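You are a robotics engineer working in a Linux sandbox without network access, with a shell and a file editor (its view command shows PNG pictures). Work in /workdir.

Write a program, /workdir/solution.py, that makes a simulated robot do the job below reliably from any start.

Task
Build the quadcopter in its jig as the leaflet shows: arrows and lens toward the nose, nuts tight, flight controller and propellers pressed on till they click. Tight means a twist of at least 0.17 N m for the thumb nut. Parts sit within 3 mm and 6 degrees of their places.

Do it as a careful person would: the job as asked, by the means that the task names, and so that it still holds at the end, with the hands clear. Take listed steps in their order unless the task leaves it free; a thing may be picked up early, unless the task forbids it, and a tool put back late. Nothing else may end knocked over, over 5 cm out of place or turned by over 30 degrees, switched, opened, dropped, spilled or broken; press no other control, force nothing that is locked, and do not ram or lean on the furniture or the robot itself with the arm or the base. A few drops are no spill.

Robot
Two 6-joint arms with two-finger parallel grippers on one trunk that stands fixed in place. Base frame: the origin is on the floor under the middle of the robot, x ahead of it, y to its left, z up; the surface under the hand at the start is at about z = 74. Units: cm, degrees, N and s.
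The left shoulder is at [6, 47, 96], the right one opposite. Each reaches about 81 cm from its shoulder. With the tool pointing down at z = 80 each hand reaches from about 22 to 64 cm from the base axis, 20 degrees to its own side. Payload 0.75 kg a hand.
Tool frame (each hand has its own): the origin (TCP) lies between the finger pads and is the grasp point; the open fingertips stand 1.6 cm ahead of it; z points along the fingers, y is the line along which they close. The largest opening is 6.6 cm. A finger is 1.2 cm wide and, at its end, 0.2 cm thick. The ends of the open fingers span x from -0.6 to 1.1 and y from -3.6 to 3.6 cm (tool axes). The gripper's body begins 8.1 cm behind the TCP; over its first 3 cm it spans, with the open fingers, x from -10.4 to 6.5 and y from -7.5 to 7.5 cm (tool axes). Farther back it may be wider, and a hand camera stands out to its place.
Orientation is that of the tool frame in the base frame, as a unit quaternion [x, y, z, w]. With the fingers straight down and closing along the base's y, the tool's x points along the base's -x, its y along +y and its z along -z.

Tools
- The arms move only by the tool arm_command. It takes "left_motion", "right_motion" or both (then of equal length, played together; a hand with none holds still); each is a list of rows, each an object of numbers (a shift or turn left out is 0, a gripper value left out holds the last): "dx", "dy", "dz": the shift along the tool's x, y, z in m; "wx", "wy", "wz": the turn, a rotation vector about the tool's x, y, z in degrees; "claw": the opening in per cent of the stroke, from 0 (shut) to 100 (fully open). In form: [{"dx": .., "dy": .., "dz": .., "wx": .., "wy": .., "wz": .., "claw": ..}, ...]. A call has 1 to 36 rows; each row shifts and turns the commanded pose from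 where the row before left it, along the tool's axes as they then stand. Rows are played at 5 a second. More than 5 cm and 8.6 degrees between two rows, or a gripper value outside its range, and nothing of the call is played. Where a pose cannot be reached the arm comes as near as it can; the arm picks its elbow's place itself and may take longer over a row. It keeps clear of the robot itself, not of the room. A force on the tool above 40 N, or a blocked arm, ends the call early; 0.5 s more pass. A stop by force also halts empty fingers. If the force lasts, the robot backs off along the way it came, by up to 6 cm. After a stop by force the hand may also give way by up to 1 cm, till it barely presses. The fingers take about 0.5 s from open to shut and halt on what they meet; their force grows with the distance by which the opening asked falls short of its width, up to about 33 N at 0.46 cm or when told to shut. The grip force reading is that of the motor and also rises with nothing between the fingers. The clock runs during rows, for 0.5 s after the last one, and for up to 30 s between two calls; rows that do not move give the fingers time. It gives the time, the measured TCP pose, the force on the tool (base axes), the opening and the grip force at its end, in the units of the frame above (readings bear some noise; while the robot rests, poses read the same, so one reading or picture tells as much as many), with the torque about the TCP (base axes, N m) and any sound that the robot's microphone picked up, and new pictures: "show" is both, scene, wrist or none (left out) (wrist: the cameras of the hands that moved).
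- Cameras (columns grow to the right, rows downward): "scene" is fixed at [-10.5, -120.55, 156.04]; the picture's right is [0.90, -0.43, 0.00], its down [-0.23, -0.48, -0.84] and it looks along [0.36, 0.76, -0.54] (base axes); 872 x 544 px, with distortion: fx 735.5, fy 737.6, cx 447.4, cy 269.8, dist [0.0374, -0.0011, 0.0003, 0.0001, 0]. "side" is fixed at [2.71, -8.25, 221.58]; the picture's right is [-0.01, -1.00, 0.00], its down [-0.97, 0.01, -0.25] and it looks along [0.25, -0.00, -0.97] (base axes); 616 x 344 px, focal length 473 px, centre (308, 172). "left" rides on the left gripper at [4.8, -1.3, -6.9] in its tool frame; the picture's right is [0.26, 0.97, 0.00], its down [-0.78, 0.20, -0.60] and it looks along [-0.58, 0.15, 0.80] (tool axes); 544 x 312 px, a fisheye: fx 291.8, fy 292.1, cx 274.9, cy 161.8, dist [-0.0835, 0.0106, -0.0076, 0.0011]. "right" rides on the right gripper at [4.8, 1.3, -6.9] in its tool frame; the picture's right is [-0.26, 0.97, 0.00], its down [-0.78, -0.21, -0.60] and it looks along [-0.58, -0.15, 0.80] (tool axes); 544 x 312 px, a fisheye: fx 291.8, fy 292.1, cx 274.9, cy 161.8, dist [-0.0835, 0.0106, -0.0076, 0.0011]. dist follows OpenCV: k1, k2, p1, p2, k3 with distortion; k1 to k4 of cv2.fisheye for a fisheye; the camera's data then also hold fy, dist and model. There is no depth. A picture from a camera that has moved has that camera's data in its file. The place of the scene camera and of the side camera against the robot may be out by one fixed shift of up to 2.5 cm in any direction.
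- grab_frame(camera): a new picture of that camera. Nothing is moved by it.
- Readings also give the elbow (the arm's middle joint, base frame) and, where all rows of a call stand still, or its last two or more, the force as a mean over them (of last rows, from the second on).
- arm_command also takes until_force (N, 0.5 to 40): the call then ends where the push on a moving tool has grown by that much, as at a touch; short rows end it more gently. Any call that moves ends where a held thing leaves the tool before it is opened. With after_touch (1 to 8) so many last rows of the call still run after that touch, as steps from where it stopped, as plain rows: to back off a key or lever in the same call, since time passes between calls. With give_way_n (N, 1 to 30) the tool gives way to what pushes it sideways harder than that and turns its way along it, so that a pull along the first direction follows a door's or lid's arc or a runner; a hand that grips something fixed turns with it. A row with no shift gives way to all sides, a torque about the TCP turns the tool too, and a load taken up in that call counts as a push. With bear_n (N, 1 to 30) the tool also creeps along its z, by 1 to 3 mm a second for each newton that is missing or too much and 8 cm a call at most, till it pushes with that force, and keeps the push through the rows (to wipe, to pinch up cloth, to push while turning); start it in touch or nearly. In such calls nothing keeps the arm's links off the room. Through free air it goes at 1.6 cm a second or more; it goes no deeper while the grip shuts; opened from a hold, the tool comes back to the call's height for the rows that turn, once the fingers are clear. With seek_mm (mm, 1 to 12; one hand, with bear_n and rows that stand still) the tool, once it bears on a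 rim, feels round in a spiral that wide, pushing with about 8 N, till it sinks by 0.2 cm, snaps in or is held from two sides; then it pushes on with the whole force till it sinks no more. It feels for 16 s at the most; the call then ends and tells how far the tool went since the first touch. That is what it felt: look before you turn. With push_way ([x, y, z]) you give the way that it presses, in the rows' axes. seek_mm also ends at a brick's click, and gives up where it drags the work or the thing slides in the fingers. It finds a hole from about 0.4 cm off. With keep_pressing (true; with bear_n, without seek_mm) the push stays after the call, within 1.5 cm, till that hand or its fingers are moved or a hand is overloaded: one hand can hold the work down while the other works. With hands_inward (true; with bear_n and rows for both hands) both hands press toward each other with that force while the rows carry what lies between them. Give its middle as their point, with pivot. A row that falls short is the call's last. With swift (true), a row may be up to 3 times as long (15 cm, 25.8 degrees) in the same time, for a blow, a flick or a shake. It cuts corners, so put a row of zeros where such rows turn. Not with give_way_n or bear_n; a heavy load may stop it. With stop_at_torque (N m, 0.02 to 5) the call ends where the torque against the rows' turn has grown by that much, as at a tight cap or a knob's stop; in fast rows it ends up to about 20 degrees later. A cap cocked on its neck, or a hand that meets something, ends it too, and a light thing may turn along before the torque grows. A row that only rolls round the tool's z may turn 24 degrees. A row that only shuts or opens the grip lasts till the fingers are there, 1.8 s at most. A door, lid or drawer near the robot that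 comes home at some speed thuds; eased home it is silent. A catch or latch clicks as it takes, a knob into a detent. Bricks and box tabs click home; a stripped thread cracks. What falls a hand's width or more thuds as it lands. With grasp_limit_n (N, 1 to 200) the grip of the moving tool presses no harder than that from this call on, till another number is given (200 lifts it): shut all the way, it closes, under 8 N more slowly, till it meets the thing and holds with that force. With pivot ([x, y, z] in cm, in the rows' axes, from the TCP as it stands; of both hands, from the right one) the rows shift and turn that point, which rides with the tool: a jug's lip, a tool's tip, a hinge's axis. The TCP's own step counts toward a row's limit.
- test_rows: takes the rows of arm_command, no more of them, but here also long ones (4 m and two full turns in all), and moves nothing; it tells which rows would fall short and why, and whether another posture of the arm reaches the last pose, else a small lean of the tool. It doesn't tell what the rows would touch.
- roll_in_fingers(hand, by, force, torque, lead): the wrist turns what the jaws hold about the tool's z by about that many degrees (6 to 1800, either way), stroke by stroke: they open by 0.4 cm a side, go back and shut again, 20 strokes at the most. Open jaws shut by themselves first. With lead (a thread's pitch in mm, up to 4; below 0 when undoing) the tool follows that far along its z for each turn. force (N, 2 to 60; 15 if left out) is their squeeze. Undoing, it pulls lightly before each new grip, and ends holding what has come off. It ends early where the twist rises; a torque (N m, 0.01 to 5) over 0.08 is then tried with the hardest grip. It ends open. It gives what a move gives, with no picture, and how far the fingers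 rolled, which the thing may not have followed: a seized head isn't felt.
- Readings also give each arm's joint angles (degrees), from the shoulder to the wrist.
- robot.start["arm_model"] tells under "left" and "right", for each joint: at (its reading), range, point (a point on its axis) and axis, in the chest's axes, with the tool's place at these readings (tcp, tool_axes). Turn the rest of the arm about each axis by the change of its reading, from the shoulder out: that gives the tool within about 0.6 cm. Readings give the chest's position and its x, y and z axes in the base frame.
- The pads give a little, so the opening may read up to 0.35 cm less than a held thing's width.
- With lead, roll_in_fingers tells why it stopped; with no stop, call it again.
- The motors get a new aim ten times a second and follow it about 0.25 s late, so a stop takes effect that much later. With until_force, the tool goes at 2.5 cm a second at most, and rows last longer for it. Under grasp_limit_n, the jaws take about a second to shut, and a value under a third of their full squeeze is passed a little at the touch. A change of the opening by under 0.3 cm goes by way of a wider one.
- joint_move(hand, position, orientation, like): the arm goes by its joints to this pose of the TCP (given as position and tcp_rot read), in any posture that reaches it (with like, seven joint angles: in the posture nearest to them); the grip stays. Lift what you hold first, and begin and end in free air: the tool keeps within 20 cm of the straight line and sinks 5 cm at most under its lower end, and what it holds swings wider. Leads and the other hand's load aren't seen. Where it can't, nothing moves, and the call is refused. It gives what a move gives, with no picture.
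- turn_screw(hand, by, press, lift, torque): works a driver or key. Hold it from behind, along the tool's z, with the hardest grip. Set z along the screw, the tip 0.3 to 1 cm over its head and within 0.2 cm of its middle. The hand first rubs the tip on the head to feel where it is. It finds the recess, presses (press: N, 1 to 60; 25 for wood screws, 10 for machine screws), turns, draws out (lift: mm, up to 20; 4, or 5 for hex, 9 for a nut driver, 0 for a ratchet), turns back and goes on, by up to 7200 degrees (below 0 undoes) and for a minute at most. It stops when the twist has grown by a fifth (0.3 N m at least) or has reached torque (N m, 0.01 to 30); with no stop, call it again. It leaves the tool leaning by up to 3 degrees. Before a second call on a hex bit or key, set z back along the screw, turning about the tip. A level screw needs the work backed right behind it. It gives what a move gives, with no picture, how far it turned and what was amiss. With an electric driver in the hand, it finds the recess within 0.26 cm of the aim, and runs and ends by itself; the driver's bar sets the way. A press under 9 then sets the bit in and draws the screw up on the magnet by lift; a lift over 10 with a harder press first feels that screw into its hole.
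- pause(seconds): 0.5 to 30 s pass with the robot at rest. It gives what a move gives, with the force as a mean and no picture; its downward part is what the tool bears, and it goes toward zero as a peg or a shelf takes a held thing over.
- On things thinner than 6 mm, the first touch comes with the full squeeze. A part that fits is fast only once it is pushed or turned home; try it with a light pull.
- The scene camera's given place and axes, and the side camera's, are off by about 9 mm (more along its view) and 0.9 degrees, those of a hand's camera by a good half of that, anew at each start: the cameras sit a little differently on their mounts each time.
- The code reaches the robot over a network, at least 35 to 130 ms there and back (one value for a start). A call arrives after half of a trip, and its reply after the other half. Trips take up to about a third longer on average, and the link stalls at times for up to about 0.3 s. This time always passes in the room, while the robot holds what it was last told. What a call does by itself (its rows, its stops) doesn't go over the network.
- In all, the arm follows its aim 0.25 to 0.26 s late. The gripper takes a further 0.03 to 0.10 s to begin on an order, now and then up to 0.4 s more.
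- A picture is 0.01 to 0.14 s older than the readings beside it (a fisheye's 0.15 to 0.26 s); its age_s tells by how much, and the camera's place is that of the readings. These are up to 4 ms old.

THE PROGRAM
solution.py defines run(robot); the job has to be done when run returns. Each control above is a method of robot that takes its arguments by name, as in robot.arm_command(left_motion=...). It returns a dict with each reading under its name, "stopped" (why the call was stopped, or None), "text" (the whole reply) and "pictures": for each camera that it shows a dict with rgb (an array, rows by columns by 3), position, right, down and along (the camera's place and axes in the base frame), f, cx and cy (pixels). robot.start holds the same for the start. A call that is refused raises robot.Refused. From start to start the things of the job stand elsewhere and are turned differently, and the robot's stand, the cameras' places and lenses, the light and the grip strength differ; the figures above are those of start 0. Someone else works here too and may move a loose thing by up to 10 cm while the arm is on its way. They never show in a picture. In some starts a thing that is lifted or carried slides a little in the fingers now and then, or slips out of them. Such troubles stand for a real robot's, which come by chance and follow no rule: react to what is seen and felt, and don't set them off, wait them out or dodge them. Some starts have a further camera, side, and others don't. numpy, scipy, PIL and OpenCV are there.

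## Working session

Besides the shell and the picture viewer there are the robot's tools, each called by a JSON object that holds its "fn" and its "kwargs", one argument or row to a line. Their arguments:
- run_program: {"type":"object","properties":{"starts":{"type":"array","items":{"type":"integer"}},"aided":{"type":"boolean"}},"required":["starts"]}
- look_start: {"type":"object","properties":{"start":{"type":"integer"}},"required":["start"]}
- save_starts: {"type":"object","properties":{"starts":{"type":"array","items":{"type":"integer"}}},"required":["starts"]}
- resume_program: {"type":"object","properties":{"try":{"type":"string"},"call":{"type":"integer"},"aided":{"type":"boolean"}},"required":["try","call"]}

Start 0 reads:
t: 0.0
left_position: [34.73, 6.15, 101.3]
left_tcp_rot: [0.002, 1.0, 0.01, -0.007]
left_contact_force: [-0.3, -0.3, -0.4]
left_wrist_torque: [-0.01, 0.03, 0.0]
left_width: 6.6
left_grasp_force: 0.0
left_joint angles: [54.9, 31.0, 0.0, 54.0, 0.0, 96.4, 54.6]
left_elbow: [17.78, 30.19, 118.6]
right_position: [42.25, -36.21, 98.76]
right_tcp_rot: [0.0, 1.0, -0.003, -0.01]
right_contact_force: [-0.1, -0.2, -0.9]
right_wrist_torque: [-0.03, -0.01, 0.01]
right_width: 6.6
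right_grasp_force: 0.1
right_joint angles: [16.5, 5.8, 0.0, 96.7, 0.0, 78.6, 16.5]
right_elbow: [14.6, -44.48, 125.2]
chest position: [0.0, 0.01, 96.0]
chest axes: [[1.0, 0.0, 0.0], [0.0, 1.0, 0.0], [0.0, 0.0, 1.0]]
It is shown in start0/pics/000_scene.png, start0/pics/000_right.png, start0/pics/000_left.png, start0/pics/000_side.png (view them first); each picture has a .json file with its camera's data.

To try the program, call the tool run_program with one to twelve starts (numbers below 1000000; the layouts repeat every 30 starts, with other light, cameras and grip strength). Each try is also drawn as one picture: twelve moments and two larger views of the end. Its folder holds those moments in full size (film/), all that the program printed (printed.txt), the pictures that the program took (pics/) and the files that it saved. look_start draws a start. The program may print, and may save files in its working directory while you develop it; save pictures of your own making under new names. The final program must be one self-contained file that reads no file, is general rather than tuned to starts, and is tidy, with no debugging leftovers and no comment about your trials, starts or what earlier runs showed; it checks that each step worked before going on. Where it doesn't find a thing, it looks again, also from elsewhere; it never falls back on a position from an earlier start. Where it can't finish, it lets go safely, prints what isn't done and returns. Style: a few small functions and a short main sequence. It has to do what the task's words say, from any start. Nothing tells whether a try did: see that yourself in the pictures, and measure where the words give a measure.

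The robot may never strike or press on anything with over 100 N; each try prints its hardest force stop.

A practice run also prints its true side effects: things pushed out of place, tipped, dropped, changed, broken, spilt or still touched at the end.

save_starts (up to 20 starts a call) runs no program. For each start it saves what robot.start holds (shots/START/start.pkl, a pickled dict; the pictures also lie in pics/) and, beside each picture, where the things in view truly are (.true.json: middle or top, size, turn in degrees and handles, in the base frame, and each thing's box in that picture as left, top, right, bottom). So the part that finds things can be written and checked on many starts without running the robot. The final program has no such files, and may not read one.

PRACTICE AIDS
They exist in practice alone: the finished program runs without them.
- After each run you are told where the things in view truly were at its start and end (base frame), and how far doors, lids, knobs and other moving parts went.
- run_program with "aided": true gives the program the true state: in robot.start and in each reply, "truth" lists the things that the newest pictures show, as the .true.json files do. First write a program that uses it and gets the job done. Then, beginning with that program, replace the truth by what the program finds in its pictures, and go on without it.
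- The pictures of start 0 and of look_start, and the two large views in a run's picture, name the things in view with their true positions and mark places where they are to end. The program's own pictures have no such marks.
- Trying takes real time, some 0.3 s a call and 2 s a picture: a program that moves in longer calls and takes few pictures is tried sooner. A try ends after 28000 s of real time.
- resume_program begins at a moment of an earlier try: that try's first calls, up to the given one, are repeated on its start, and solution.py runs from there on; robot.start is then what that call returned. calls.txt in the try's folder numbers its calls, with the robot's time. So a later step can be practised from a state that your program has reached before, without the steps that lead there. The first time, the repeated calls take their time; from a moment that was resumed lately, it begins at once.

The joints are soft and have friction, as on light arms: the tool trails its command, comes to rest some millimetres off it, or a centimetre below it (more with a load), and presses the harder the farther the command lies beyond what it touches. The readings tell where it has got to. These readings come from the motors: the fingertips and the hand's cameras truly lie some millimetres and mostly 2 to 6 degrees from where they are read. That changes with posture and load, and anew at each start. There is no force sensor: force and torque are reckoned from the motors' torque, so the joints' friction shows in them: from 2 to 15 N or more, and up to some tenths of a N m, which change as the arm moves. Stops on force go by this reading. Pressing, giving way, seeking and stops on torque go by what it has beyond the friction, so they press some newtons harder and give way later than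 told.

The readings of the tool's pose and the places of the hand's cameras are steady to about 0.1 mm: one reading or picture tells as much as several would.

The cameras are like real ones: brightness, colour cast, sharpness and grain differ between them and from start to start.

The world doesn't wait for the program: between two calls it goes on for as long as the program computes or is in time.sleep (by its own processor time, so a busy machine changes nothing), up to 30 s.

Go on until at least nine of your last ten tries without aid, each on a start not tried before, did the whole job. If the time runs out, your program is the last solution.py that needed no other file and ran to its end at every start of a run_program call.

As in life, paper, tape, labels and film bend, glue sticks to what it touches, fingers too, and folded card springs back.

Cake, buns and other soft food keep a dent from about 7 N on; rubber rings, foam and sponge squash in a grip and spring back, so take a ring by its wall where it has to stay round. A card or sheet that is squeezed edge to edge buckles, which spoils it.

```bash
cd /workdir; ls -laR . | head -50; for f in start0/pics/*.json; do echo $f; cat $f; echo; done; nproc; free -g; python3 -c "import sys, cv2, numpy, scipy; print(sys.version, cv2.__version__, numpy.__version__, scipy.__version__)"; pip list 2>/dev/null
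```

```text
.:
total 16
drwxr-xr-x  4 agent agent 4096 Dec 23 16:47 .
drwxr-xr-x 22 root  root  4096 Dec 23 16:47 ..
drwxr-xr-x  2 agent agent 4096 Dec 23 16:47 pics
drwxr-xr-x  3 agent agent 4096 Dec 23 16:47 start0

./pics:
total 8
drwxr-xr-x 2 agent agent 4096 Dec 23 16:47 .
drwxr-xr-x 4 agent agent 4096 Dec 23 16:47 ..

./start0:
total 12
drwxr-xr-x 3 agent agent 4096 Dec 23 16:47 .
drwxr-xr-x 4 agent agent 4096 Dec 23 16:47 ..
drwxr-xr-x 2 agent agent 4096 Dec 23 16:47 pics

./start0/pics:
total 1408
drwxr-xr-x 2 agent agent   4096 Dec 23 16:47 .
drwxr-xr-x 3 agent agent   4096 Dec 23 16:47 ..
-rw-r--r-- 1 agent agent    271 Jan  1  1970 000_left.json
-rw-r--r-- 1 agent agent 255665 Jan  1  1970 000_left.png
-rw-r--r-- 1 agent agent    276 Jan  1  1970 000_right.json
-rw-r--r-- 1 agent agent 222734 Jan  1  1970 000_right.png
-rw-r--r-- 1 agent agent    275 Jan  1  1970 000_scene.json
-rw-r--r-- 1 agent agent 586920 Jan  1  1970 000_scene.png
-rw-r--r-- 1 agent agent    187 Jan  1  1970 000_side.json
-rw-r--r-- 1 agent agent 342871 Jan  1  1970 000_side.png
start0/pics/000_left.json
{"position": [30.03, 4.77, 108.18], "right": [-0.2527, 0.9673, 0.0224], "down": [0.7857, 0.1916, 0.5882], "along": [0.5647, 0.1662, -0.8084], "f": 291.8, "cx": 274.9, "cy": 161.8, "fy": 292.1, "dist": [-0.0835, 0.0106, -0.0076, 0.0011], "model": "fisheye", "age_s": 0.21}
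start0/pics/000_right.json
{"position": [37.63, -34.89, 105.89], "right": [0.2552, 0.9669, -0.0106], "down": [0.7879, -0.2016, 0.5818], "along": [0.5605, -0.1568, -0.8132], "f": 291.8, "cx": 274.9, "cy": 161.8, "fy": 292.1, "dist": [-0.0835, 0.0106, -0.0076, 0.0011], "model": "fisheye", "age_s": 0.172}
start0/pics/000_scene.json
{"position": [-10.5, -120.55, 156.04], "right": [0.902, -0.4318, 0.0], "down": [-0.2312, -0.4829, -0.8446], "along": [0.3647, 0.7618, -0.5354], "f": 735.5, "cx": 447.4, "cy": 269.8, "fy": 737.6, "dist": [0.0374, -0.0011, 0.0003, 0.0001, 0], "model": "radial", "age_s": 0.087}
start0/pics/000_side.json
{"position": [2.71, -8.25, 221.58], "right": [-0.009, -1.0, 0.0], "down": [-0.968, 0.0087, -0.251], "along": [0.251, -0.0023, -0.968], "f": 472.6, "cx": 308.0, "cy": 172.0, "age_s": 0.13}
2
               total        used        free      shared  buff/cache   available
Mem:               3           0           3           0           0           3
Swap:              0           0           0
3.13.15 (main, Aug  5 2026, 12:25:43) [GCC 15.3.0] 4.12.0 2.3.5 1.16.1
```

View /workdir/start0/pics/000_scene.png

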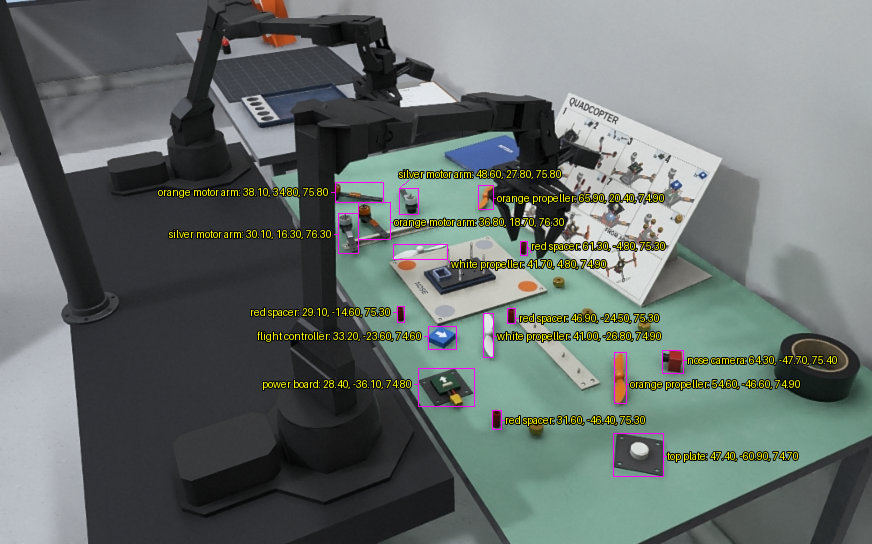

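View /workdir/start0/pics/000_right.png

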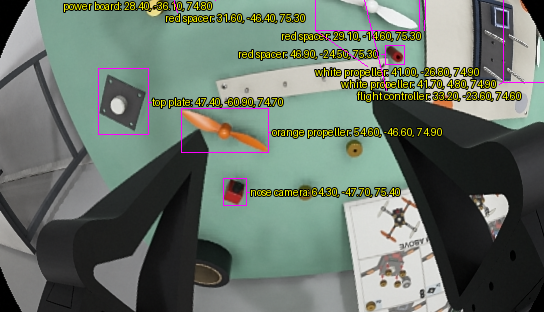

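View /workdir/start0/pics/000_left.png

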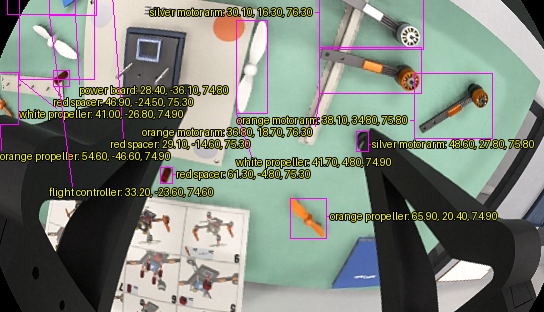

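View /workdir/start0/pics/000_side.png

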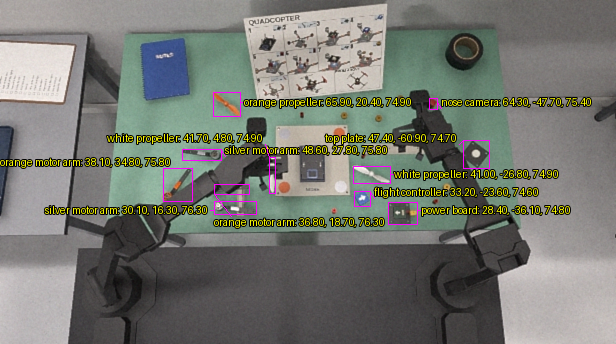

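{"fn": "save_starts", "kwargs": {
  "starts": [0,1,2,3,4,5,6,7,8,9,10,11,12,13,14,15,16,17,18,19]
}}

```text
shots/0: start.pkl, pics/000_scene.true.json, pics/000_right.true.json, pics/000_left.true.json, pics/000_side.true.json
shots/1: start.pkl, pics/000_scene.true.json, pics/000_right.true.json, pics/000_left.true.json, pics/000_side.true.json
shots/2: start.pkl, pics/000_scene.true.json, pics/000_right.true.json, pics/000_left.true.json, pics/000_side.true.json
shots/3: start.pkl, pics/000_scene.true.json, pics/000_right.true.json, pics/000_left.true.json, pics/000_side.true.json
shots/4: start.pkl, pics/000_scene.true.json, pics/000_right.true.json, pics/000_left.true.json, pics/000_side.true.json
shots/5: start.pkl, pics/000_scene.true.json, pics/000_right.true.json, pics/000_left.true.json, pics/000_side.true.json
shots/6: start.pkl, pics/000_scene.true.json, pics/000_right.true.json, pics/000_left.true.json, pics/000_side.true.json
shots/7: start.pkl, pics/000_scene.true.json, pics/000_right.true.json, pics/000_left.true.json, pics/000_side.true.json
shots/8: start.pkl, pics/000_scene.true.json, pics/000_right.true.json, pics/000_left.true.json, pics/000_side.true.json
shots/9: start.pkl, pics/000_scene.true.json, pics/000_right.true.json, pics/000_left.true.json, pics/000_side.true.json
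shots/10: start.pkl, pics/000_scene.true.json, pics/000_right.true.json, pics/000_left.true.json, pics/000_side.true.json
shots/11: start.pkl, pics/000_scene.true.json, pics/000_right.true.json, pics/000_left.true.json, pics/000_side.true.json
shots/12: start.pkl, pics/000_scene.true.json, pics/000_right.true.json, pics/000_left.true.json, pics/000_side.true.json
shots/13: start.pkl, pics/000_scene.true.json, pics/000_right.true.json, pics/000_left.true.json, pics/000_side.true.json
shots/14: start.pkl, pics/000_scene.true.json, pics/000_right.true.json, pics/000_left.true.json, pics/000_side.true.json
shots/15: start.pkl, pics/000_scene.true.json, pics/000_right.true.json, pics/000_left.true.json, pics/000_side.true.json
shots/16: start.pkl, pics/000_scene.true.json, pics/000_right.true.json, pics/000_left.true.json, pics/000_side.true.json
shots/17: start.pkl, pics/000_scene.true.json, pics/000_right.true.json, pics/000_left.true.json, pics/000_side.true.json
shots/18: start.pkl, pics/000_scene.true.json, pics/000_right.true.json, pics/000_left.true.json, pics/000_side.true.json
shots/19: start.pkl, pics/000_scene.true.json, pics/000_right.true.json, pics/000_left.true.json, pics/000_side.true.json
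```

{"fn": "save_starts", "kwargs": {
  "starts": [20,21,22,23,24,25,26,27,28,29]
}}

```text
shots/20: start.pkl, pics/000_scene.true.json, pics/000_right.true.json, pics/000_left.true.json, pics/000_side.true.json
shots/21: start.pkl, pics/000_scene.true.json, pics/000_right.true.json, pics/000_left.true.json, pics/000_side.true.json
shots/22: start.pkl, pics/000_scene.true.json, pics/000_right.true.json, pics/000_left.true.json, pics/000_side.true.json
shots/23: start.pkl, pics/000_scene.true.json, pics/000_right.true.json, pics/000_left.true.json, pics/000_side.true.json
shots/24: start.pkl, pics/000_scene.true.json, pics/000_right.true.json, pics/000_left.true.json, pics/000_side.true.json
shots/25: start.pkl, pics/000_scene.true.json, pics/000_right.true.json, pics/000_left.true.json, pics/000_side.true.json
shots/26: start.pkl, pics/000_scene.true.json, pics/000_right.true.json, pics/000_left.true.json, pics/000_side.true.json
shots/27: start.pkl, pics/000_scene.true.json, pics/000_right.true.json, pics/000_left.true.json, pics/000_side.true.json
shots/28: start.pkl, pics/000_scene.true.json, pics/000_right.true.json, pics/000_left.true.json, pics/000_side.true.json
shots/29: start.pkl, pics/000_scene.true.json, pics/000_right.true.json, pics/000_left.true.json, pics/000_side.true.json
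```

```bash
cd /workdir; python3 -c "
import cv2,numpy as np
ims=[cv2.imread(f'shots/{s}/pics/000_scene.png') for s in range(30)]
print(set(i.shape for i in ims))
for k in range(5):
    t=[cv2.resize(i,(654,408)) for i in ims[k*6:k*6+6]]
    cv2.imwrite(f'/tmp/m{k}.png',np.vstack([np.hstack(t[:3]),np.hstack(t[3:])]))
"
```

```text
{(544, 872, 3)}
```

View /tmp/m0.png

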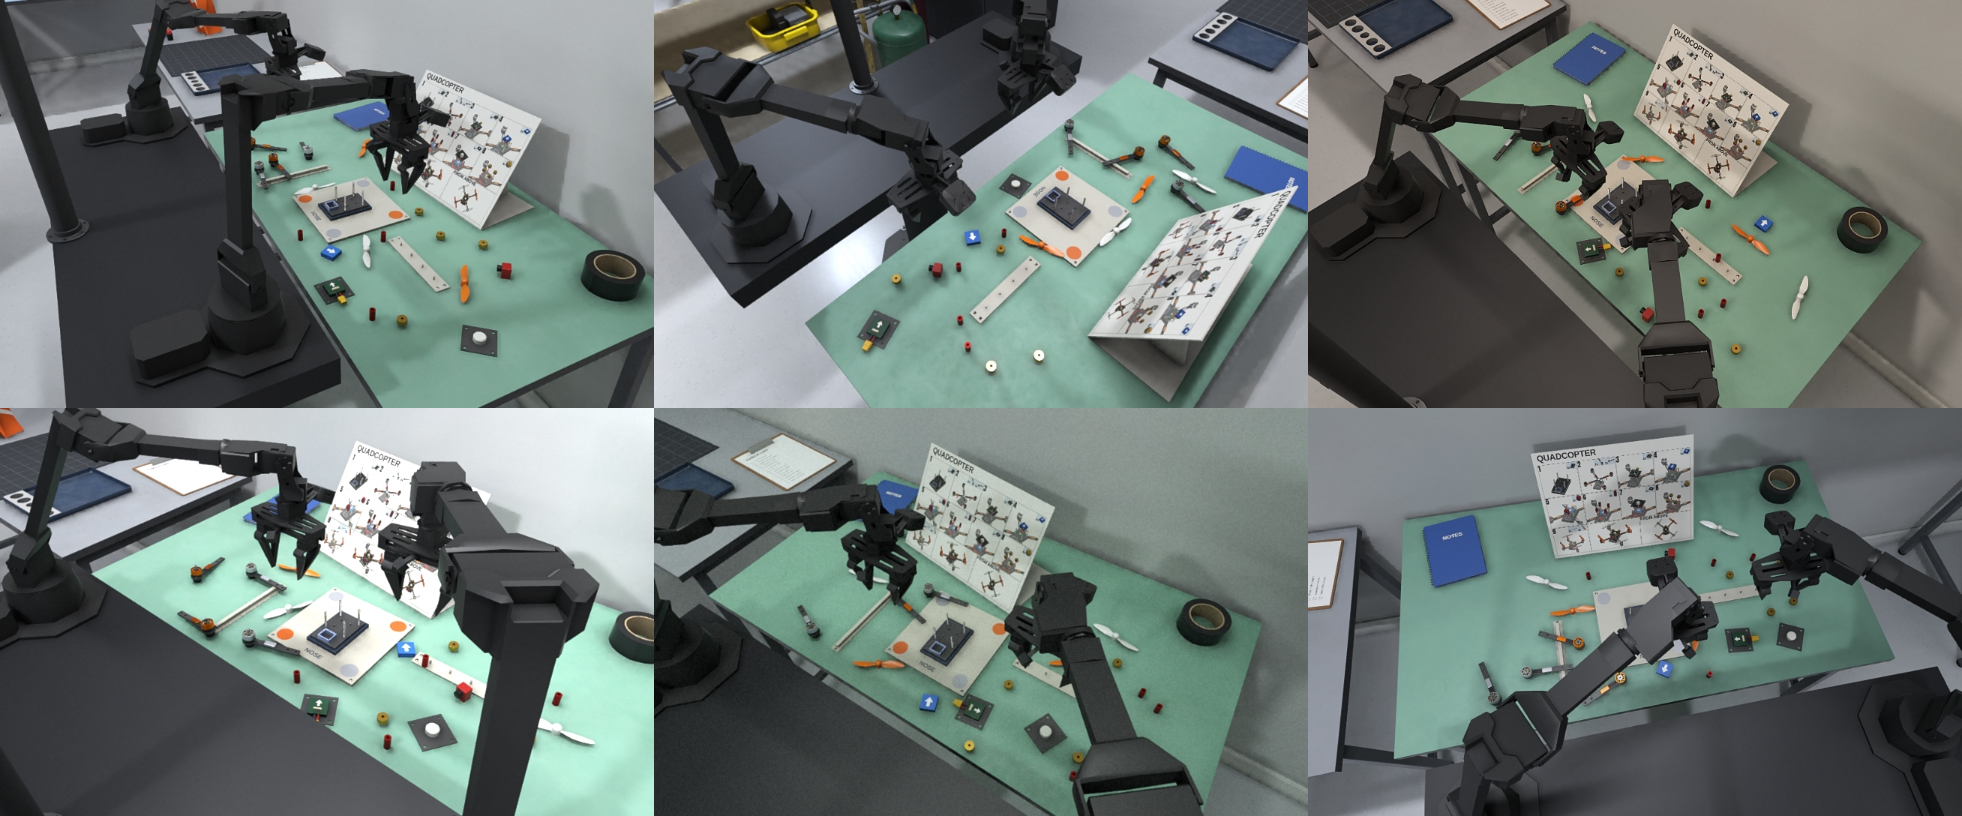

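```bash
mkdir -p /workdir/dev; cd /workdir; cat > solution.py <<'EOF'
import numpy as np, pickle
from scipy.spatial.transform import Rotation as R
def down(yaw=0, pitch=0):
    return R.from_euler('z',yaw,degrees=True)*R.from_euler('y',180-pitch,degrees=True)
def run(robot):
    def go(h,p,r):
        try:
            o=robot.joint_move(hand=h,position=list(p),orientation=list(r.as_quat()))
        except robot.Refused as e:
            print('refused',p,e); return
        print(p,o['text'])
        robot.pause(seconds=0.6)
        g=robot.grab_frame(camera=h)
        print(g['text'])
    go('left',[35,35,100],down())
    for p,yaw,pitch in [([55,-12,95],0,30),([62,-12,90],0,35),([66,-3,92],0,35),([66,-12,92],0,35),([66,-20,92],0,35),([62,-3,84],0,35),([62,-12,84],0,35),([62,-20,84],0,35),([45,-10,92],0,0),([45,-10,85],0,0)]:
        go('right',p,down(yaw,pitch))
EOF
```

```text
(no output)
```

{"fn": "run_program", "kwargs": {
  "starts": [0],
  "aided": true
}}

```text
start 0: the program ran to its end; ended at 20 s after 27 calls; force stops 0; side effects: none; picture: runs/003_start0/film.png
truly, at the start (base frame, cm): orange motor arm middle [38.1, 34.8, 75.8], turned 149.0 degrees; silver motor arm middle [30.1, 16.3, 76.3], turned 80.0 degrees; orange motor arm middle [36.8, 18.7, 76.3], turned 94.0 degrees; silver motor arm middle [48.6, 27.8, 75.8], turned -101.0 degrees; power board middle [28.4, -36.1, 74.8], turned 180.0 degrees; nose camera middle [64.3, -47.7, 75.4], turned -128.0 degrees; red spacer middle [29.1, -14.6, 75.3], turned 91.0 degrees; red spacer middle [46.9, -24.5, 75.3], turned 97.0 degrees; red spacer middle [61.3, -4.8, 75.3], turned -32.0 degrees; red spacer middle [31.6, -46.4, 75.3], turned 108.0 degrees; top plate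 middle [47.4, -60.9, 74.7], turned 50.0 degrees; orange propeller middle [65.9, 20.4, 74.9], turned 138.0 degrees; white propeller middle [41.0, -26.8, 74.9], turned -26.0 degrees; orange propeller middle [54.6, -46.6, 74.9], turned 142.0 degrees; white propeller middle [41.7, 4.8, 74.9], turned 90.0 degrees; flight controller middle [33.2, -23.6, 74.6], turned 28.0 degrees
truly, at the end (base frame, cm): orange motor arm middle [38.1, 34.8, 75.8], turned 149.0 degrees; silver motor arm middle [30.1, 16.3, 76.3], turned 80.0 degrees; orange motor arm middle [36.8, 18.7, 76.3], turned 94.0 degrees; silver motor arm middle [48.6, 27.8, 75.8], turned -101.0 degrees; power board middle [28.4, -36.1, 74.8], turned 180.0 degrees; nose camera middle [64.3, -47.7, 75.4], turned -128.0 degrees; red spacer middle [29.1, -14.6, 75.3], turned 91.0 degrees; red spacer middle [46.9, -24.5, 75.3], turned 97.0 degrees; red spacer middle [61.3, -4.8, 75.3], turned -32.0 degrees; red spacer middle [31.6, -46.4, 75.3], turned 108.0 degrees; top plate middle [47.4, -60.9, 74.7], turned 50.0 degrees; orange propeller middle [65.9, 20.4, 74.9], turned 138.0 degrees; white propeller middle [41.0, -26.8, 74.9], turned -26.0 degrees; orange propeller middle [54.6, -46.6, 74.9], turned 142.0 degrees; white propeller middle [41.7, 4.8, 74.9], turned 90.0 degrees; flight controller middle [33.2, -23.6, 74.6], turned 28.0 degrees
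t_tcp_rot: [-0.007, 0.956, -0.002, 0.292]
right_contact_force: [0.0, 0.5, 2.4]
right_wrist_torque: [-0.03, 0.07, -0.04]
right_width: 6.6
right_grasp_force: 0.1
right_joint angles: [38.7, 54.7, 0.0, 52.2, -27.6, 48.9, 51.7]
right_elbow: [27.8, -29.51, 108.49]
chest position: [0.0, 0.01, 96.0]
chest axes: [[1.0, 0.0, 0.0], [0.0, 1.0, 0.0], [0.0, 0.0, 1.0]]
taken
[62, -20, 84] t: 13.7
left_position: [34.85, 34.98, 99.28]
left_tcp_rot: [0.0, 1.0, 0.005, -0.011]
left_contact_force: [2.0, -1.1, -0.4]
left_wrist_torque: [0.03, -0.01, 0.03]
left_width: 6.6
left_grasp_force: 0.0
left_joint angles: [22.7, -6.3, 0.0, 110.2, 0.0, 77.5, 22.6]
left_elbow: [8.39, 46.0, 126.49]
right_position: [61.54, -20.32, 81.49]
right_tcp_rot: [0.001, 0.959, -0.01, 0.282]
right_contact_force: [9.7, 6.3, -4.0]
right_wrist_torque: [0.06, 0.05, -0.08]
right_width: 6.6
right_grasp_force: 0.0
right_joint angles: [31.2, 46.3, 0.0, 71.8, -29.2, 37.3, 50.9]
right_elbow: [28.11, -33.59, 112.41]
chest position: [0.0, 0.01, 96.0]
chest axes: [[1.0, 0.0, 0.0], [0.0, 1.0, 0.0], [0.0, 0.0, 1.0]]
taken
[45, -10, 92] t: 16.6
left_position: [34.84, 34.99, 99.28]
left_tcp_rot: [0.0, 1.0, 0.005, -0.011]
left_contact_force: [2.4, -1.0, -0.5]
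left_wrist_torque: [0.01, -0.01, 0.09]
left_width: 6.6
left_grasp_force: 0.0
left_joint angles: [22.6, -6.3, 0.0, 110.3, 0.0, 77.5, 22.6]
left_elbow: [8.39, 46.0, 126.49]
right_position: [44.67, -10.54, 89.39]
right_tcp_rot: [0.004, 1.0, -0.02, -0.018]
right_contact_force: [-0.2, -0.5, -2.9]
right_wrist_torque: [0.01, -0.08, -0.03]
right_width: 6.6
right_grasp_force: 0.2
right_joint angles: [43.4, 42.4, 0.0, 56.7, -0.1, 84.0, 43.8]
right_elbow: [23.89, -30.1, 114.11]
chest position: [0.0, 0.01, 96.0]
chest axes: [[1.0, 0.0, 0.0], [0.0, 1.0, 0.0], [0.0, 0.0, 1.0]]
taken
[45, -10, 85] t: 18.8
left_position: [34.84, 34.99, 99.28]
left_tcp_rot: [0.0, 1.0, 0.005, -0.011]
left_contact_force: [2.4, -0.6, 0.0]
left_wrist_torque: [-0.01, 0.04, 0.02]
left_width: 6.6
left_grasp_force: 0.2
left_joint angles: [22.6, -6.3, 0.0, 110.3, 0.0, 77.5, 22.6]
left_elbow: [8.39, 46.0, 126.49]
right_position: [45.03, -10.23, 84.58]
right_tcp_rot: [0.003, 1.0, -0.005, -0.004]
right_contact_force: [0.7, 1.5, 2.2]
right_wrist_torque: [-0.04, -0.02, -0.03]
right_width: 6.6
right_grasp_force: 0.1
right_joint angles: [43.4, 44.2, 0.0, 62.9, -0.1, 73.7, 43.8]
right_elbow: [24.3, -29.71, 113.39]
chest position: [0.0, 0.01, 96.0]
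chest axes: [[1.0, 0.0, 0.0], [0.0, 1.0, 0.0], [0.0, 0.0, 1.0]]
taken
```

```bash
cd /workdir; ls runs/003_start0 runs/003_start0/pics | head -60; head -5 runs/003_start0/calls.txt; python3 -c "
import cv2,numpy as np,glob
fs=sorted(glob.glob('runs/003_start0/pics/*right.png'))
print(fs)
ims=[cv2.rotate(cv2.imread(f),cv2.ROTATE_180) for f in fs[1:]]
while len(ims)%3: ims.append(ims[0]*0)
cv2.imwrite('/tmp/a.png',np.vstack([np.hstack(ims[i:i+3]) for i in range(0,len(ims),3)]))
"
```

```text
runs/003_start0:
calls.txt
film
film.png
pics
printed.txt
solution.py

runs/003_start0/pics:
000_left.json
000_left.png
000_right.json
000_right.png
000_scene.json
000_scene.png
000_side.json
000_side.png
003_left.json
003_left.png
007_right.json
007_right.png
010_right.json
010_right.png
015_right.json
015_right.png
020_right.json
020_right.png
023_right.json
023_right.png
027_right.json
027_right.png
030_right.json
030_right.png
1 1.9 s joint_move
2 3.0 s pause
3 3.1 s grab_frame
4 4.5 s joint_move
5 5.7 s pause
['runs/003_start0/pics/000_right.png', 'runs/003_start0/pics/007_right.png', 'runs/003_start0/pics/010_right.png', 'runs/003_start0/pics/015_right.png', 'runs/003_start0/pics/020_right.png', 'runs/003_start0/pics/023_right.png', 'runs/003_start0/pics/027_right.png', 'runs/003_start0/pics/030_right.png']
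```

View /tmp/a.png

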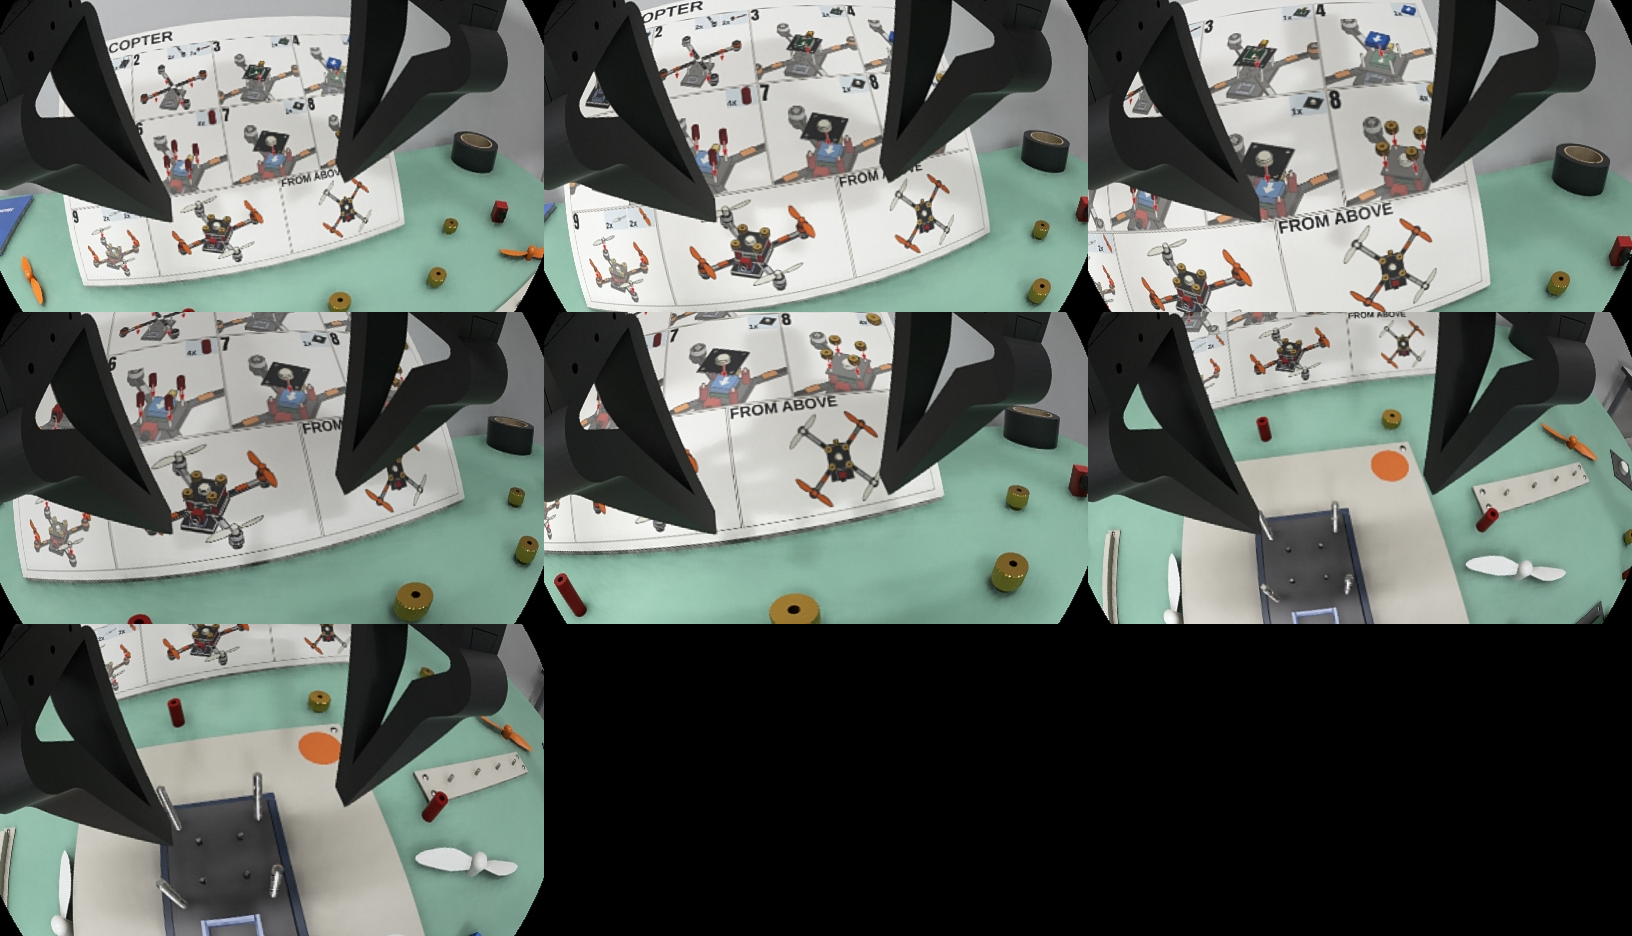

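```bash
cd /workdir; cat > solution.py <<'EOF'
import numpy as np, pickle
from scipy.spatial.transform import Rotation as R
def down(yaw=0, pitch=0):
    return R.from_euler('z',yaw,degrees=True)*R.from_euler('y',180-pitch,degrees=True)
def run(robot):
    def go(h,p,r,pic=True):
        try:
            o=robot.joint_move(hand=h,position=list(p),orientation=list(r.as_quat()))
        except robot.Refused as e:
            print('refused',p,e); return
        o=robot.pause(seconds=0.6)
        print(p,o[h+'_position'])
        if pic: g=robot.grab_frame(camera=h)
    go('right',[35,-35,100],down(),False)
    for p,yaw,pitch in [([55,2,100],0,50),([63,3,98],0,60),([66,3,99],0,60),([62,3,91],0,60),([58,3,84],0,55),([66,-5,99],0,60)]:
        go('left',p,down(yaw,pitch))
    go('left',[35,35,100],down(),False)
    for p,yaw,pitch in [([66,-13,99],0,60),([66,-21,99],0,60),([62,-5,91],0,60),([62,-13,91],0,60),([62,-21,91],0,60)]:
        go('right',p,down(yaw,pitch))
    go('right',[45,-30,92],down(),False)
    h='right'
    def row(**k):
        o=robot.arm_command(right_motion=[k]);print(k,o['t'],o[h+'_position'],np.round((R.from_quat(o[h+'_tcp_rot'])*down().inv()).as_rotvec(degrees=True),2),o[h+'_contact_force'])
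    for i in range(3): row(dx=0)
    for i in range(6): row(dx=0.001)
    for i in range(6): row(dx=-0.001)
    for i in range(6): row(dy=0.001)
    for i in range(6): row(dy=-0.001)
    for i in range(6): row(dz=0.002)
    for i in range(6): row(dz=-0.002)
    row(dx=0.03);row(dx=0);row(dx=-0.03);row(dx=0)
    row(dz=0.03);row(dx=0);row(dz=-0.03);row(dx=0)
EOF
```

```text
(no output)
```

{"fn": "run_program", "kwargs": {
  "starts": [0]
}}

```text
start 0: the program ran to its end; ended at 68 s after 82 calls; force stops 0; side effects: none; picture: runs/004_start0/film.png
truly, at the start (base frame, cm): orange motor arm middle [38.1, 34.8, 75.8], turned 149.0 degrees; silver motor arm middle [30.1, 16.3, 76.3], turned 80.0 degrees; orange motor arm middle [36.8, 18.7, 76.3], turned 94.0 degrees; silver motor arm middle [48.6, 27.8, 75.8], turned -101.0 degrees; power board middle [28.4, -36.1, 74.8], turned 180.0 degrees; nose camera middle [64.3, -47.7, 75.4], turned -128.0 degrees; red spacer middle [29.1, -14.6, 75.3], turned 91.0 degrees; red spacer middle [46.9, -24.5, 75.3], turned 97.0 degrees; red spacer middle [61.3, -4.8, 75.3], turned -32.0 degrees; red spacer middle [31.6, -46.4, 75.3], turned 108.0 degrees; top plate middle [47.4, -60.9, 74.7], turned 50.0 degrees; orange propeller middle [65.9, 20.4, 74.9], turned 138.0 degrees; white propeller middle [41.0, -26.8, 74.9], turned -26.0 degrees; orange propeller middle [54.6, -46.6, 74.9], turned 142.0 degrees; white propeller middle [41.7, 4.8, 74.9], turned 90.0 degrees; flight controller middle [33.2, -23.6, 74.6], turned 28.0 degrees
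truly, at the end (base frame, cm): orange motor arm middle [38.1, 34.8, 75.8], turned 149.0 degrees; silver motor arm middle [30.1, 16.3, 76.3], turned 80.0 degrees; orange motor arm middle [36.8, 18.7, 76.3], turned 94.0 degrees; silver motor arm middle [48.6, 27.8, 75.8], turned -101.0 degrees; power board middle [28.4, -36.1, 74.8], turned 180.0 degrees; nose camera middle [64.3, -47.7, 75.4], turned -128.0 degrees; red spacer middle [29.1, -14.6, 75.3], turned 91.0 degrees; red spacer middle [46.9, -24.5, 75.3], turned 97.0 degrees; red spacer middle [61.3, -4.8, 75.3], turned -32.0 degrees; red spacer middle [31.6, -46.4, 75.3], turned 108.0 degrees; top plate middle [47.4, -60.9, 74.7], turned 50.0 degrees; orange propeller middle [65.9, 20.4, 74.9], turned 138.0 degrees; white propeller middle [41.0, -26.8, 74.9], turned -26.0 degrees; orange propeller middle [54.6, -46.6, 74.9], turned 142.0 degrees; white propeller middle [41.7, 4.8, 74.9], turned 90.0 degrees; flight controller middle [33.2, -23.6, 74.6], turned 28.0 degrees
 91.04] [-0.8   1.49  0.11] [-5.1, -1.8, -1.9]
{'dy': 0.001} 44.6 [44.43, -30.0, 91.09] [-0.69  1.38  0.11] [-5.4, -2.5, -1.3]
{'dy': 0.001} 45.4 [44.44, -30.01, 91.09] [-0.69  1.38  0.11] [-5.7, -3.0, -1.2]
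{'dy': 0.001} 46.1 [44.48, -29.99, 91.13] [-0.69  1.38  0.11] [-5.5, -2.7, -0.9]
{'dy': 0.001} 46.9 [44.49, -29.98, 91.14] [-0.69  1.38  0.11] [-6.0, -3.6, -0.5]
{'dy': 0.001} 47.7 [44.59, -29.94, 91.26] [-0.57  1.15  0.11] [-6.7, -3.5, -1.5]
{'dy': -0.001} 48.4 [44.6, -29.93, 91.27] [-0.57  1.15  0.11] [-5.0, -3.0, -0.6]
{'dy': -0.001} 49.2 [44.64, -29.91, 91.27] [-0.57  1.15  0.11] [-3.3, -1.7, -0.3]
{'dy': -0.001} 50.0 [44.64, -29.89, 91.27] [-0.57  1.15  0.11] [-4.0, -1.8, -0.7]
{'dy': -0.001} 50.7 [44.67, -29.88, 91.27] [-0.46  1.03  0.11] [-0.2, 0.7, 1.1]
{'dy': -0.001} 51.5 [44.67, -29.88, 91.27] [-0.46  1.03  0.11] [1.2, 1.5, 0.8]
{'dy': -0.001} 52.3 [44.67, -29.89, 91.27] [-0.46  1.03  0.23] [-1.3, 0.5, -0.7]
{'dz': 0.002} 53.0 [44.8, -29.95, 91.24] [-0.46  0.8   0.23] [1.6, 1.3, 0.9]
{'dz': 0.002} 53.8 [44.86, -29.92, 91.22] [-0.34  0.57  0.11] [1.5, 1.5, 1.7]
{'dz': 0.002} 54.6 [44.92, -29.91, 91.11] [-0.34  0.46  0.11] [0.6, -0.1, 2.9]
{'dz': 0.002} 55.3 [44.86, -29.92, 90.93] [-0.34  0.46  0.11] [1.0, 2.0, 3.0]
{'dz': 0.002} 56.1 [44.86, -29.94, 90.75] [-0.34  0.57  0.11] [-0.3, 0.9, 2.1]
{'dz': 0.002} 56.9 [44.9, -29.9, 90.55] [-0.23  0.46  0.11] [1.1, -0.2, 2.0]
{'dz': -0.002} 57.6 [44.84, -29.94, 90.55] [-0.34  0.57  0.11] [0.2, 0.5, 2.0]
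{'dz': -0.002} 58.4 [44.73, -29.99, 90.53] [-0.46  0.92  0.11] [0.3, 0.5, 0.1]
{'dz': -0.002} 59.2 [44.64, -30.04, 90.52] [-0.57  1.15  0.11] [0.5, -0.1, -0.6]
{'dz': -0.002} 59.9 [44.47, -30.11, 90.52] [-0.8   1.72  0.11] [-3.2, -1.0, -1.7]
{'dz': -0.002} 60.7 [44.45, -30.12, 90.53] [-0.8   1.72  0.11] [-0.6, 0.3, -2.6]
{'dz': -0.002} 61.5 [44.36, -30.17, 90.6] [-1.03  2.06  0.11] [-1.8, 0.0, -3.4]
{'dx': 0.03} 62.2 [42.08, -30.11, 90.98] [-0.8   1.49  0.11] [6.1, 2.3, -0.8]
{'dx': 0} 63.0 [42.0, -30.17, 91.0] [-0.8   1.49  0.11] [7.6, 3.6, 0.5]
{'dx': -0.03} 63.8 [44.31, -30.05, 91.35] [-0.57  1.03 -0.  ] [-6.4, -2.4, -0.9]
{'dx': 0} 64.5 [44.36, -30.03, 91.34] [-0.57  1.15 -0.  ] [-7.3, -2.8, -0.5]
{'dz': 0.03} 65.3 [44.77, -29.86, 88.91] [-0.34  0.46  0.11] [0.8, 0.2, 2.2]
{'dx': 0} 66.1 [44.76, -29.84, 88.82] [-0.34  0.46 -0.  ] [1.4, 0.5, 1.7]
{'dz': -0.03} 66.8 [44.29, -30.07, 90.42] [-1.15  2.29  0.11] [-1.2, 0.6, -3.5]
{'dx': 0} 67.6 [44.33, -30.11, 90.48] [-1.15  2.41  0.11] [0.0, 0.4, -4.1]
```

```bash
cd /workdir; d=$(ls -d runs/* | tail -1); cat $d/printed.txt | head -40; cat > dev/mont.py <<'EOF'
import cv2,numpy as np,glob,sys
def mont(ims,n=3,out='/tmp/a.png',labels=None):
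    ims=[i.copy() for i in ims]
    if labels:
        for i,l in zip(ims,labels): cv2.putText(i,str(l),(4,16),0,0.55,(0,255,255),1,cv2.LINE_AA)
    while len(ims)%n: ims.append(ims[0]*0)
    cv2.imwrite(out,np.vstack([np.hstack(ims[i:i+n]) for i in range(0,len(ims),n)]))
if __name__=='__main__':
    d=sys.argv[1]; a=int(sys.argv[2]); b=int(sys.argv[3]); n=int(sys.argv[4]) if len(sys.argv)>4 else 3; sc=float(sys.argv[5]) if len(sys.argv)>5 else 1
    fs=[f for f in sorted(glob.glob(d+'/pics/*.png'),key=lambda f:int(f.split('/')[-1].split('_')[0])) if 'left' in f or 'right' in f]
    fs=[f for f in fs if a<=int(f.split('/')[-1].split('_')[0])<=b]
    mont([cv2.resize(cv2.rotate(cv2.imread(f),cv2.ROTATE_180),None,fx=sc,fy=sc,interpolation=cv2.INTER_CUBIC) for f in fs],n,labels=[f.split('/')[-1][:-4] for f in fs])
EOF
python3 dev/mont.py $d 1 999
```

```text
[35, -35, 100] [35.09, -35.13, 99.36]
[55, 2, 100] [54.66, 1.93, 98.61]
[63, 3, 98] [62.92, 3.16, 96.3]
refused [66, 3, 99] it found no way there; nothing moved
[62, 3, 91] [61.82, 3.45, 87.8]
[58, 3, 84] [57.54, 3.46, 81.03]
refused [66, -5, 99] it found no way there; nothing moved
[35, 35, 100] [34.96, 34.89, 99.36]
[66, -13, 99] [65.73, -13.21, 97.36]
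[66, -21, 99] [66.02, -21.13, 96.39]
[62, -5, 91] [61.43, -4.98, 89.39]
[62, -13, 91] [61.68, -13.16, 88.33]
[62, -21, 91] [61.78, -21.18, 88.7]
[45, -30, 92] [44.8, -29.88, 90.75]
{'dx': 0} 32.4 [44.79, -29.89, 90.75] [-0.92  1.26  0.11] [7.3, 3.5, -1.6]
{'dx': 0} 33.1 [44.78, -29.89, 90.75] [-0.92  1.26  0.11] [7.3, 3.3, -1.1]
{'dx': 0} 33.9 [44.78, -29.9, 90.76] [-0.92  1.26  0.11] [7.3, 3.2, -0.3]
{'dx': 0.001} 34.7 [44.76, -29.92, 90.76] [-0.92  1.26  0.11] [6.8, 2.8, -0.7]
{'dx': 0.001} 35.4 [44.56, -30.01, 90.78] [-0.92  1.38  0.11] [7.0, 3.2, -0.9]
{'dx': 0.001} 36.2 [44.55, -30.02, 90.76] [-0.92  1.38 -0.  ] [7.2, 4.4, -0.4]
{'dx': 0.001} 37.0 [44.46, -30.02, 90.74] [-0.92  1.49 -0.  ] [7.5, 3.1, 0.2]
{'dx': 0.001} 37.7 [44.41, -30.07, 90.77] [-0.92  1.38 -0.  ] [7.3, 3.1, -0.8]
{'dx': 0.001} 38.5 [44.33, -30.08, 90.76] [-0.92  1.38 -0.  ] [7.8, 2.7, -0.8]
{'dx': -0.001} 39.3 [44.28, -30.12, 90.72] [-0.92  1.38 -0.  ] [4.8, 1.5, -1.0]
{'dx': -0.001} 40.0 [44.28, -30.12, 90.72] [-0.92  1.38 -0.  ] [3.2, 1.1, -1.5]
{'dx': -0.001} 40.8 [44.28, -30.12, 90.73] [-0.92  1.38 -0.  ] [1.5, 1.8, -1.0]
{'dx': -0.001} 41.5 [44.25, -30.13, 90.75] [-0.92  1.49 -0.  ] [-4.9, -2.1, -2.5]
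{'dx': -0.001} 42.3 [44.24, -30.08, 90.83] [-0.8   1.6   0.11] [-4.7, -1.0, -2.8]
{'dx': -0.001} 43.1 [44.27, -30.06, 90.88] [-0.8   1.6   0.11] [-4.8, -1.7, -1.3]
{'dy': 0.001} 43.9 [44.38, -30.02, 91.04] [-0.8   1.49  0.11] [-5.1, -1.8, -1.9]
{'dy': 0.001} 44.6 [44.43, -30.0, 91.09] [-0.69  1.38  0.11] [-5.4, -2.5, -1.3]
{'dy': 0.001} 45.4 [44.44, -30.01, 91.09] [-0.69  1.38  0.11] [-5.7, -3.0, -1.2]
{'dy': 0.001} 46.1 [44.48, -29.99, 91.13] [-0.69  1.38  0.11] [-5.5, -2.7, -0.9]
{'dy': 0.001} 46.9 [44.49, -29.98, 91.14] [-0.69  1.38  0.11] [-6.0, -3.6, -0.5]
{'dy': 0.001} 47.7 [44.59, -29.94, 91.26] [-0.57  1.15  0.11] [-6.7, -3.5, -1.5]
{'dy': -0.001} 48.4 [44.6, -29.93, 91.27] [-0.57  1.15  0.11] [-5.0, -3.0, -0.6]
{'dy': -0.001} 49.2 [44.64, -29.91, 91.27] [-0.57  1.15  0.11] [-3.3, -1.7, -0.3]
{'dy': -0.001} 50.0 [44.64, -29.89, 91.27] [-0.57  1.15  0.11] [-4.0, -1.8, -0.7]
{'dy': -0.001} 50.7 [44.67, -29.88, 91.27] [-0.46  1.03  0.11] [-0.2, 0.7, 1.1]
{'dy': -0.001} 51.5 [44.67, -29.88, 91.27] [-0.46  1.03  0.11] [1.2, 1.5, 0.8]
```

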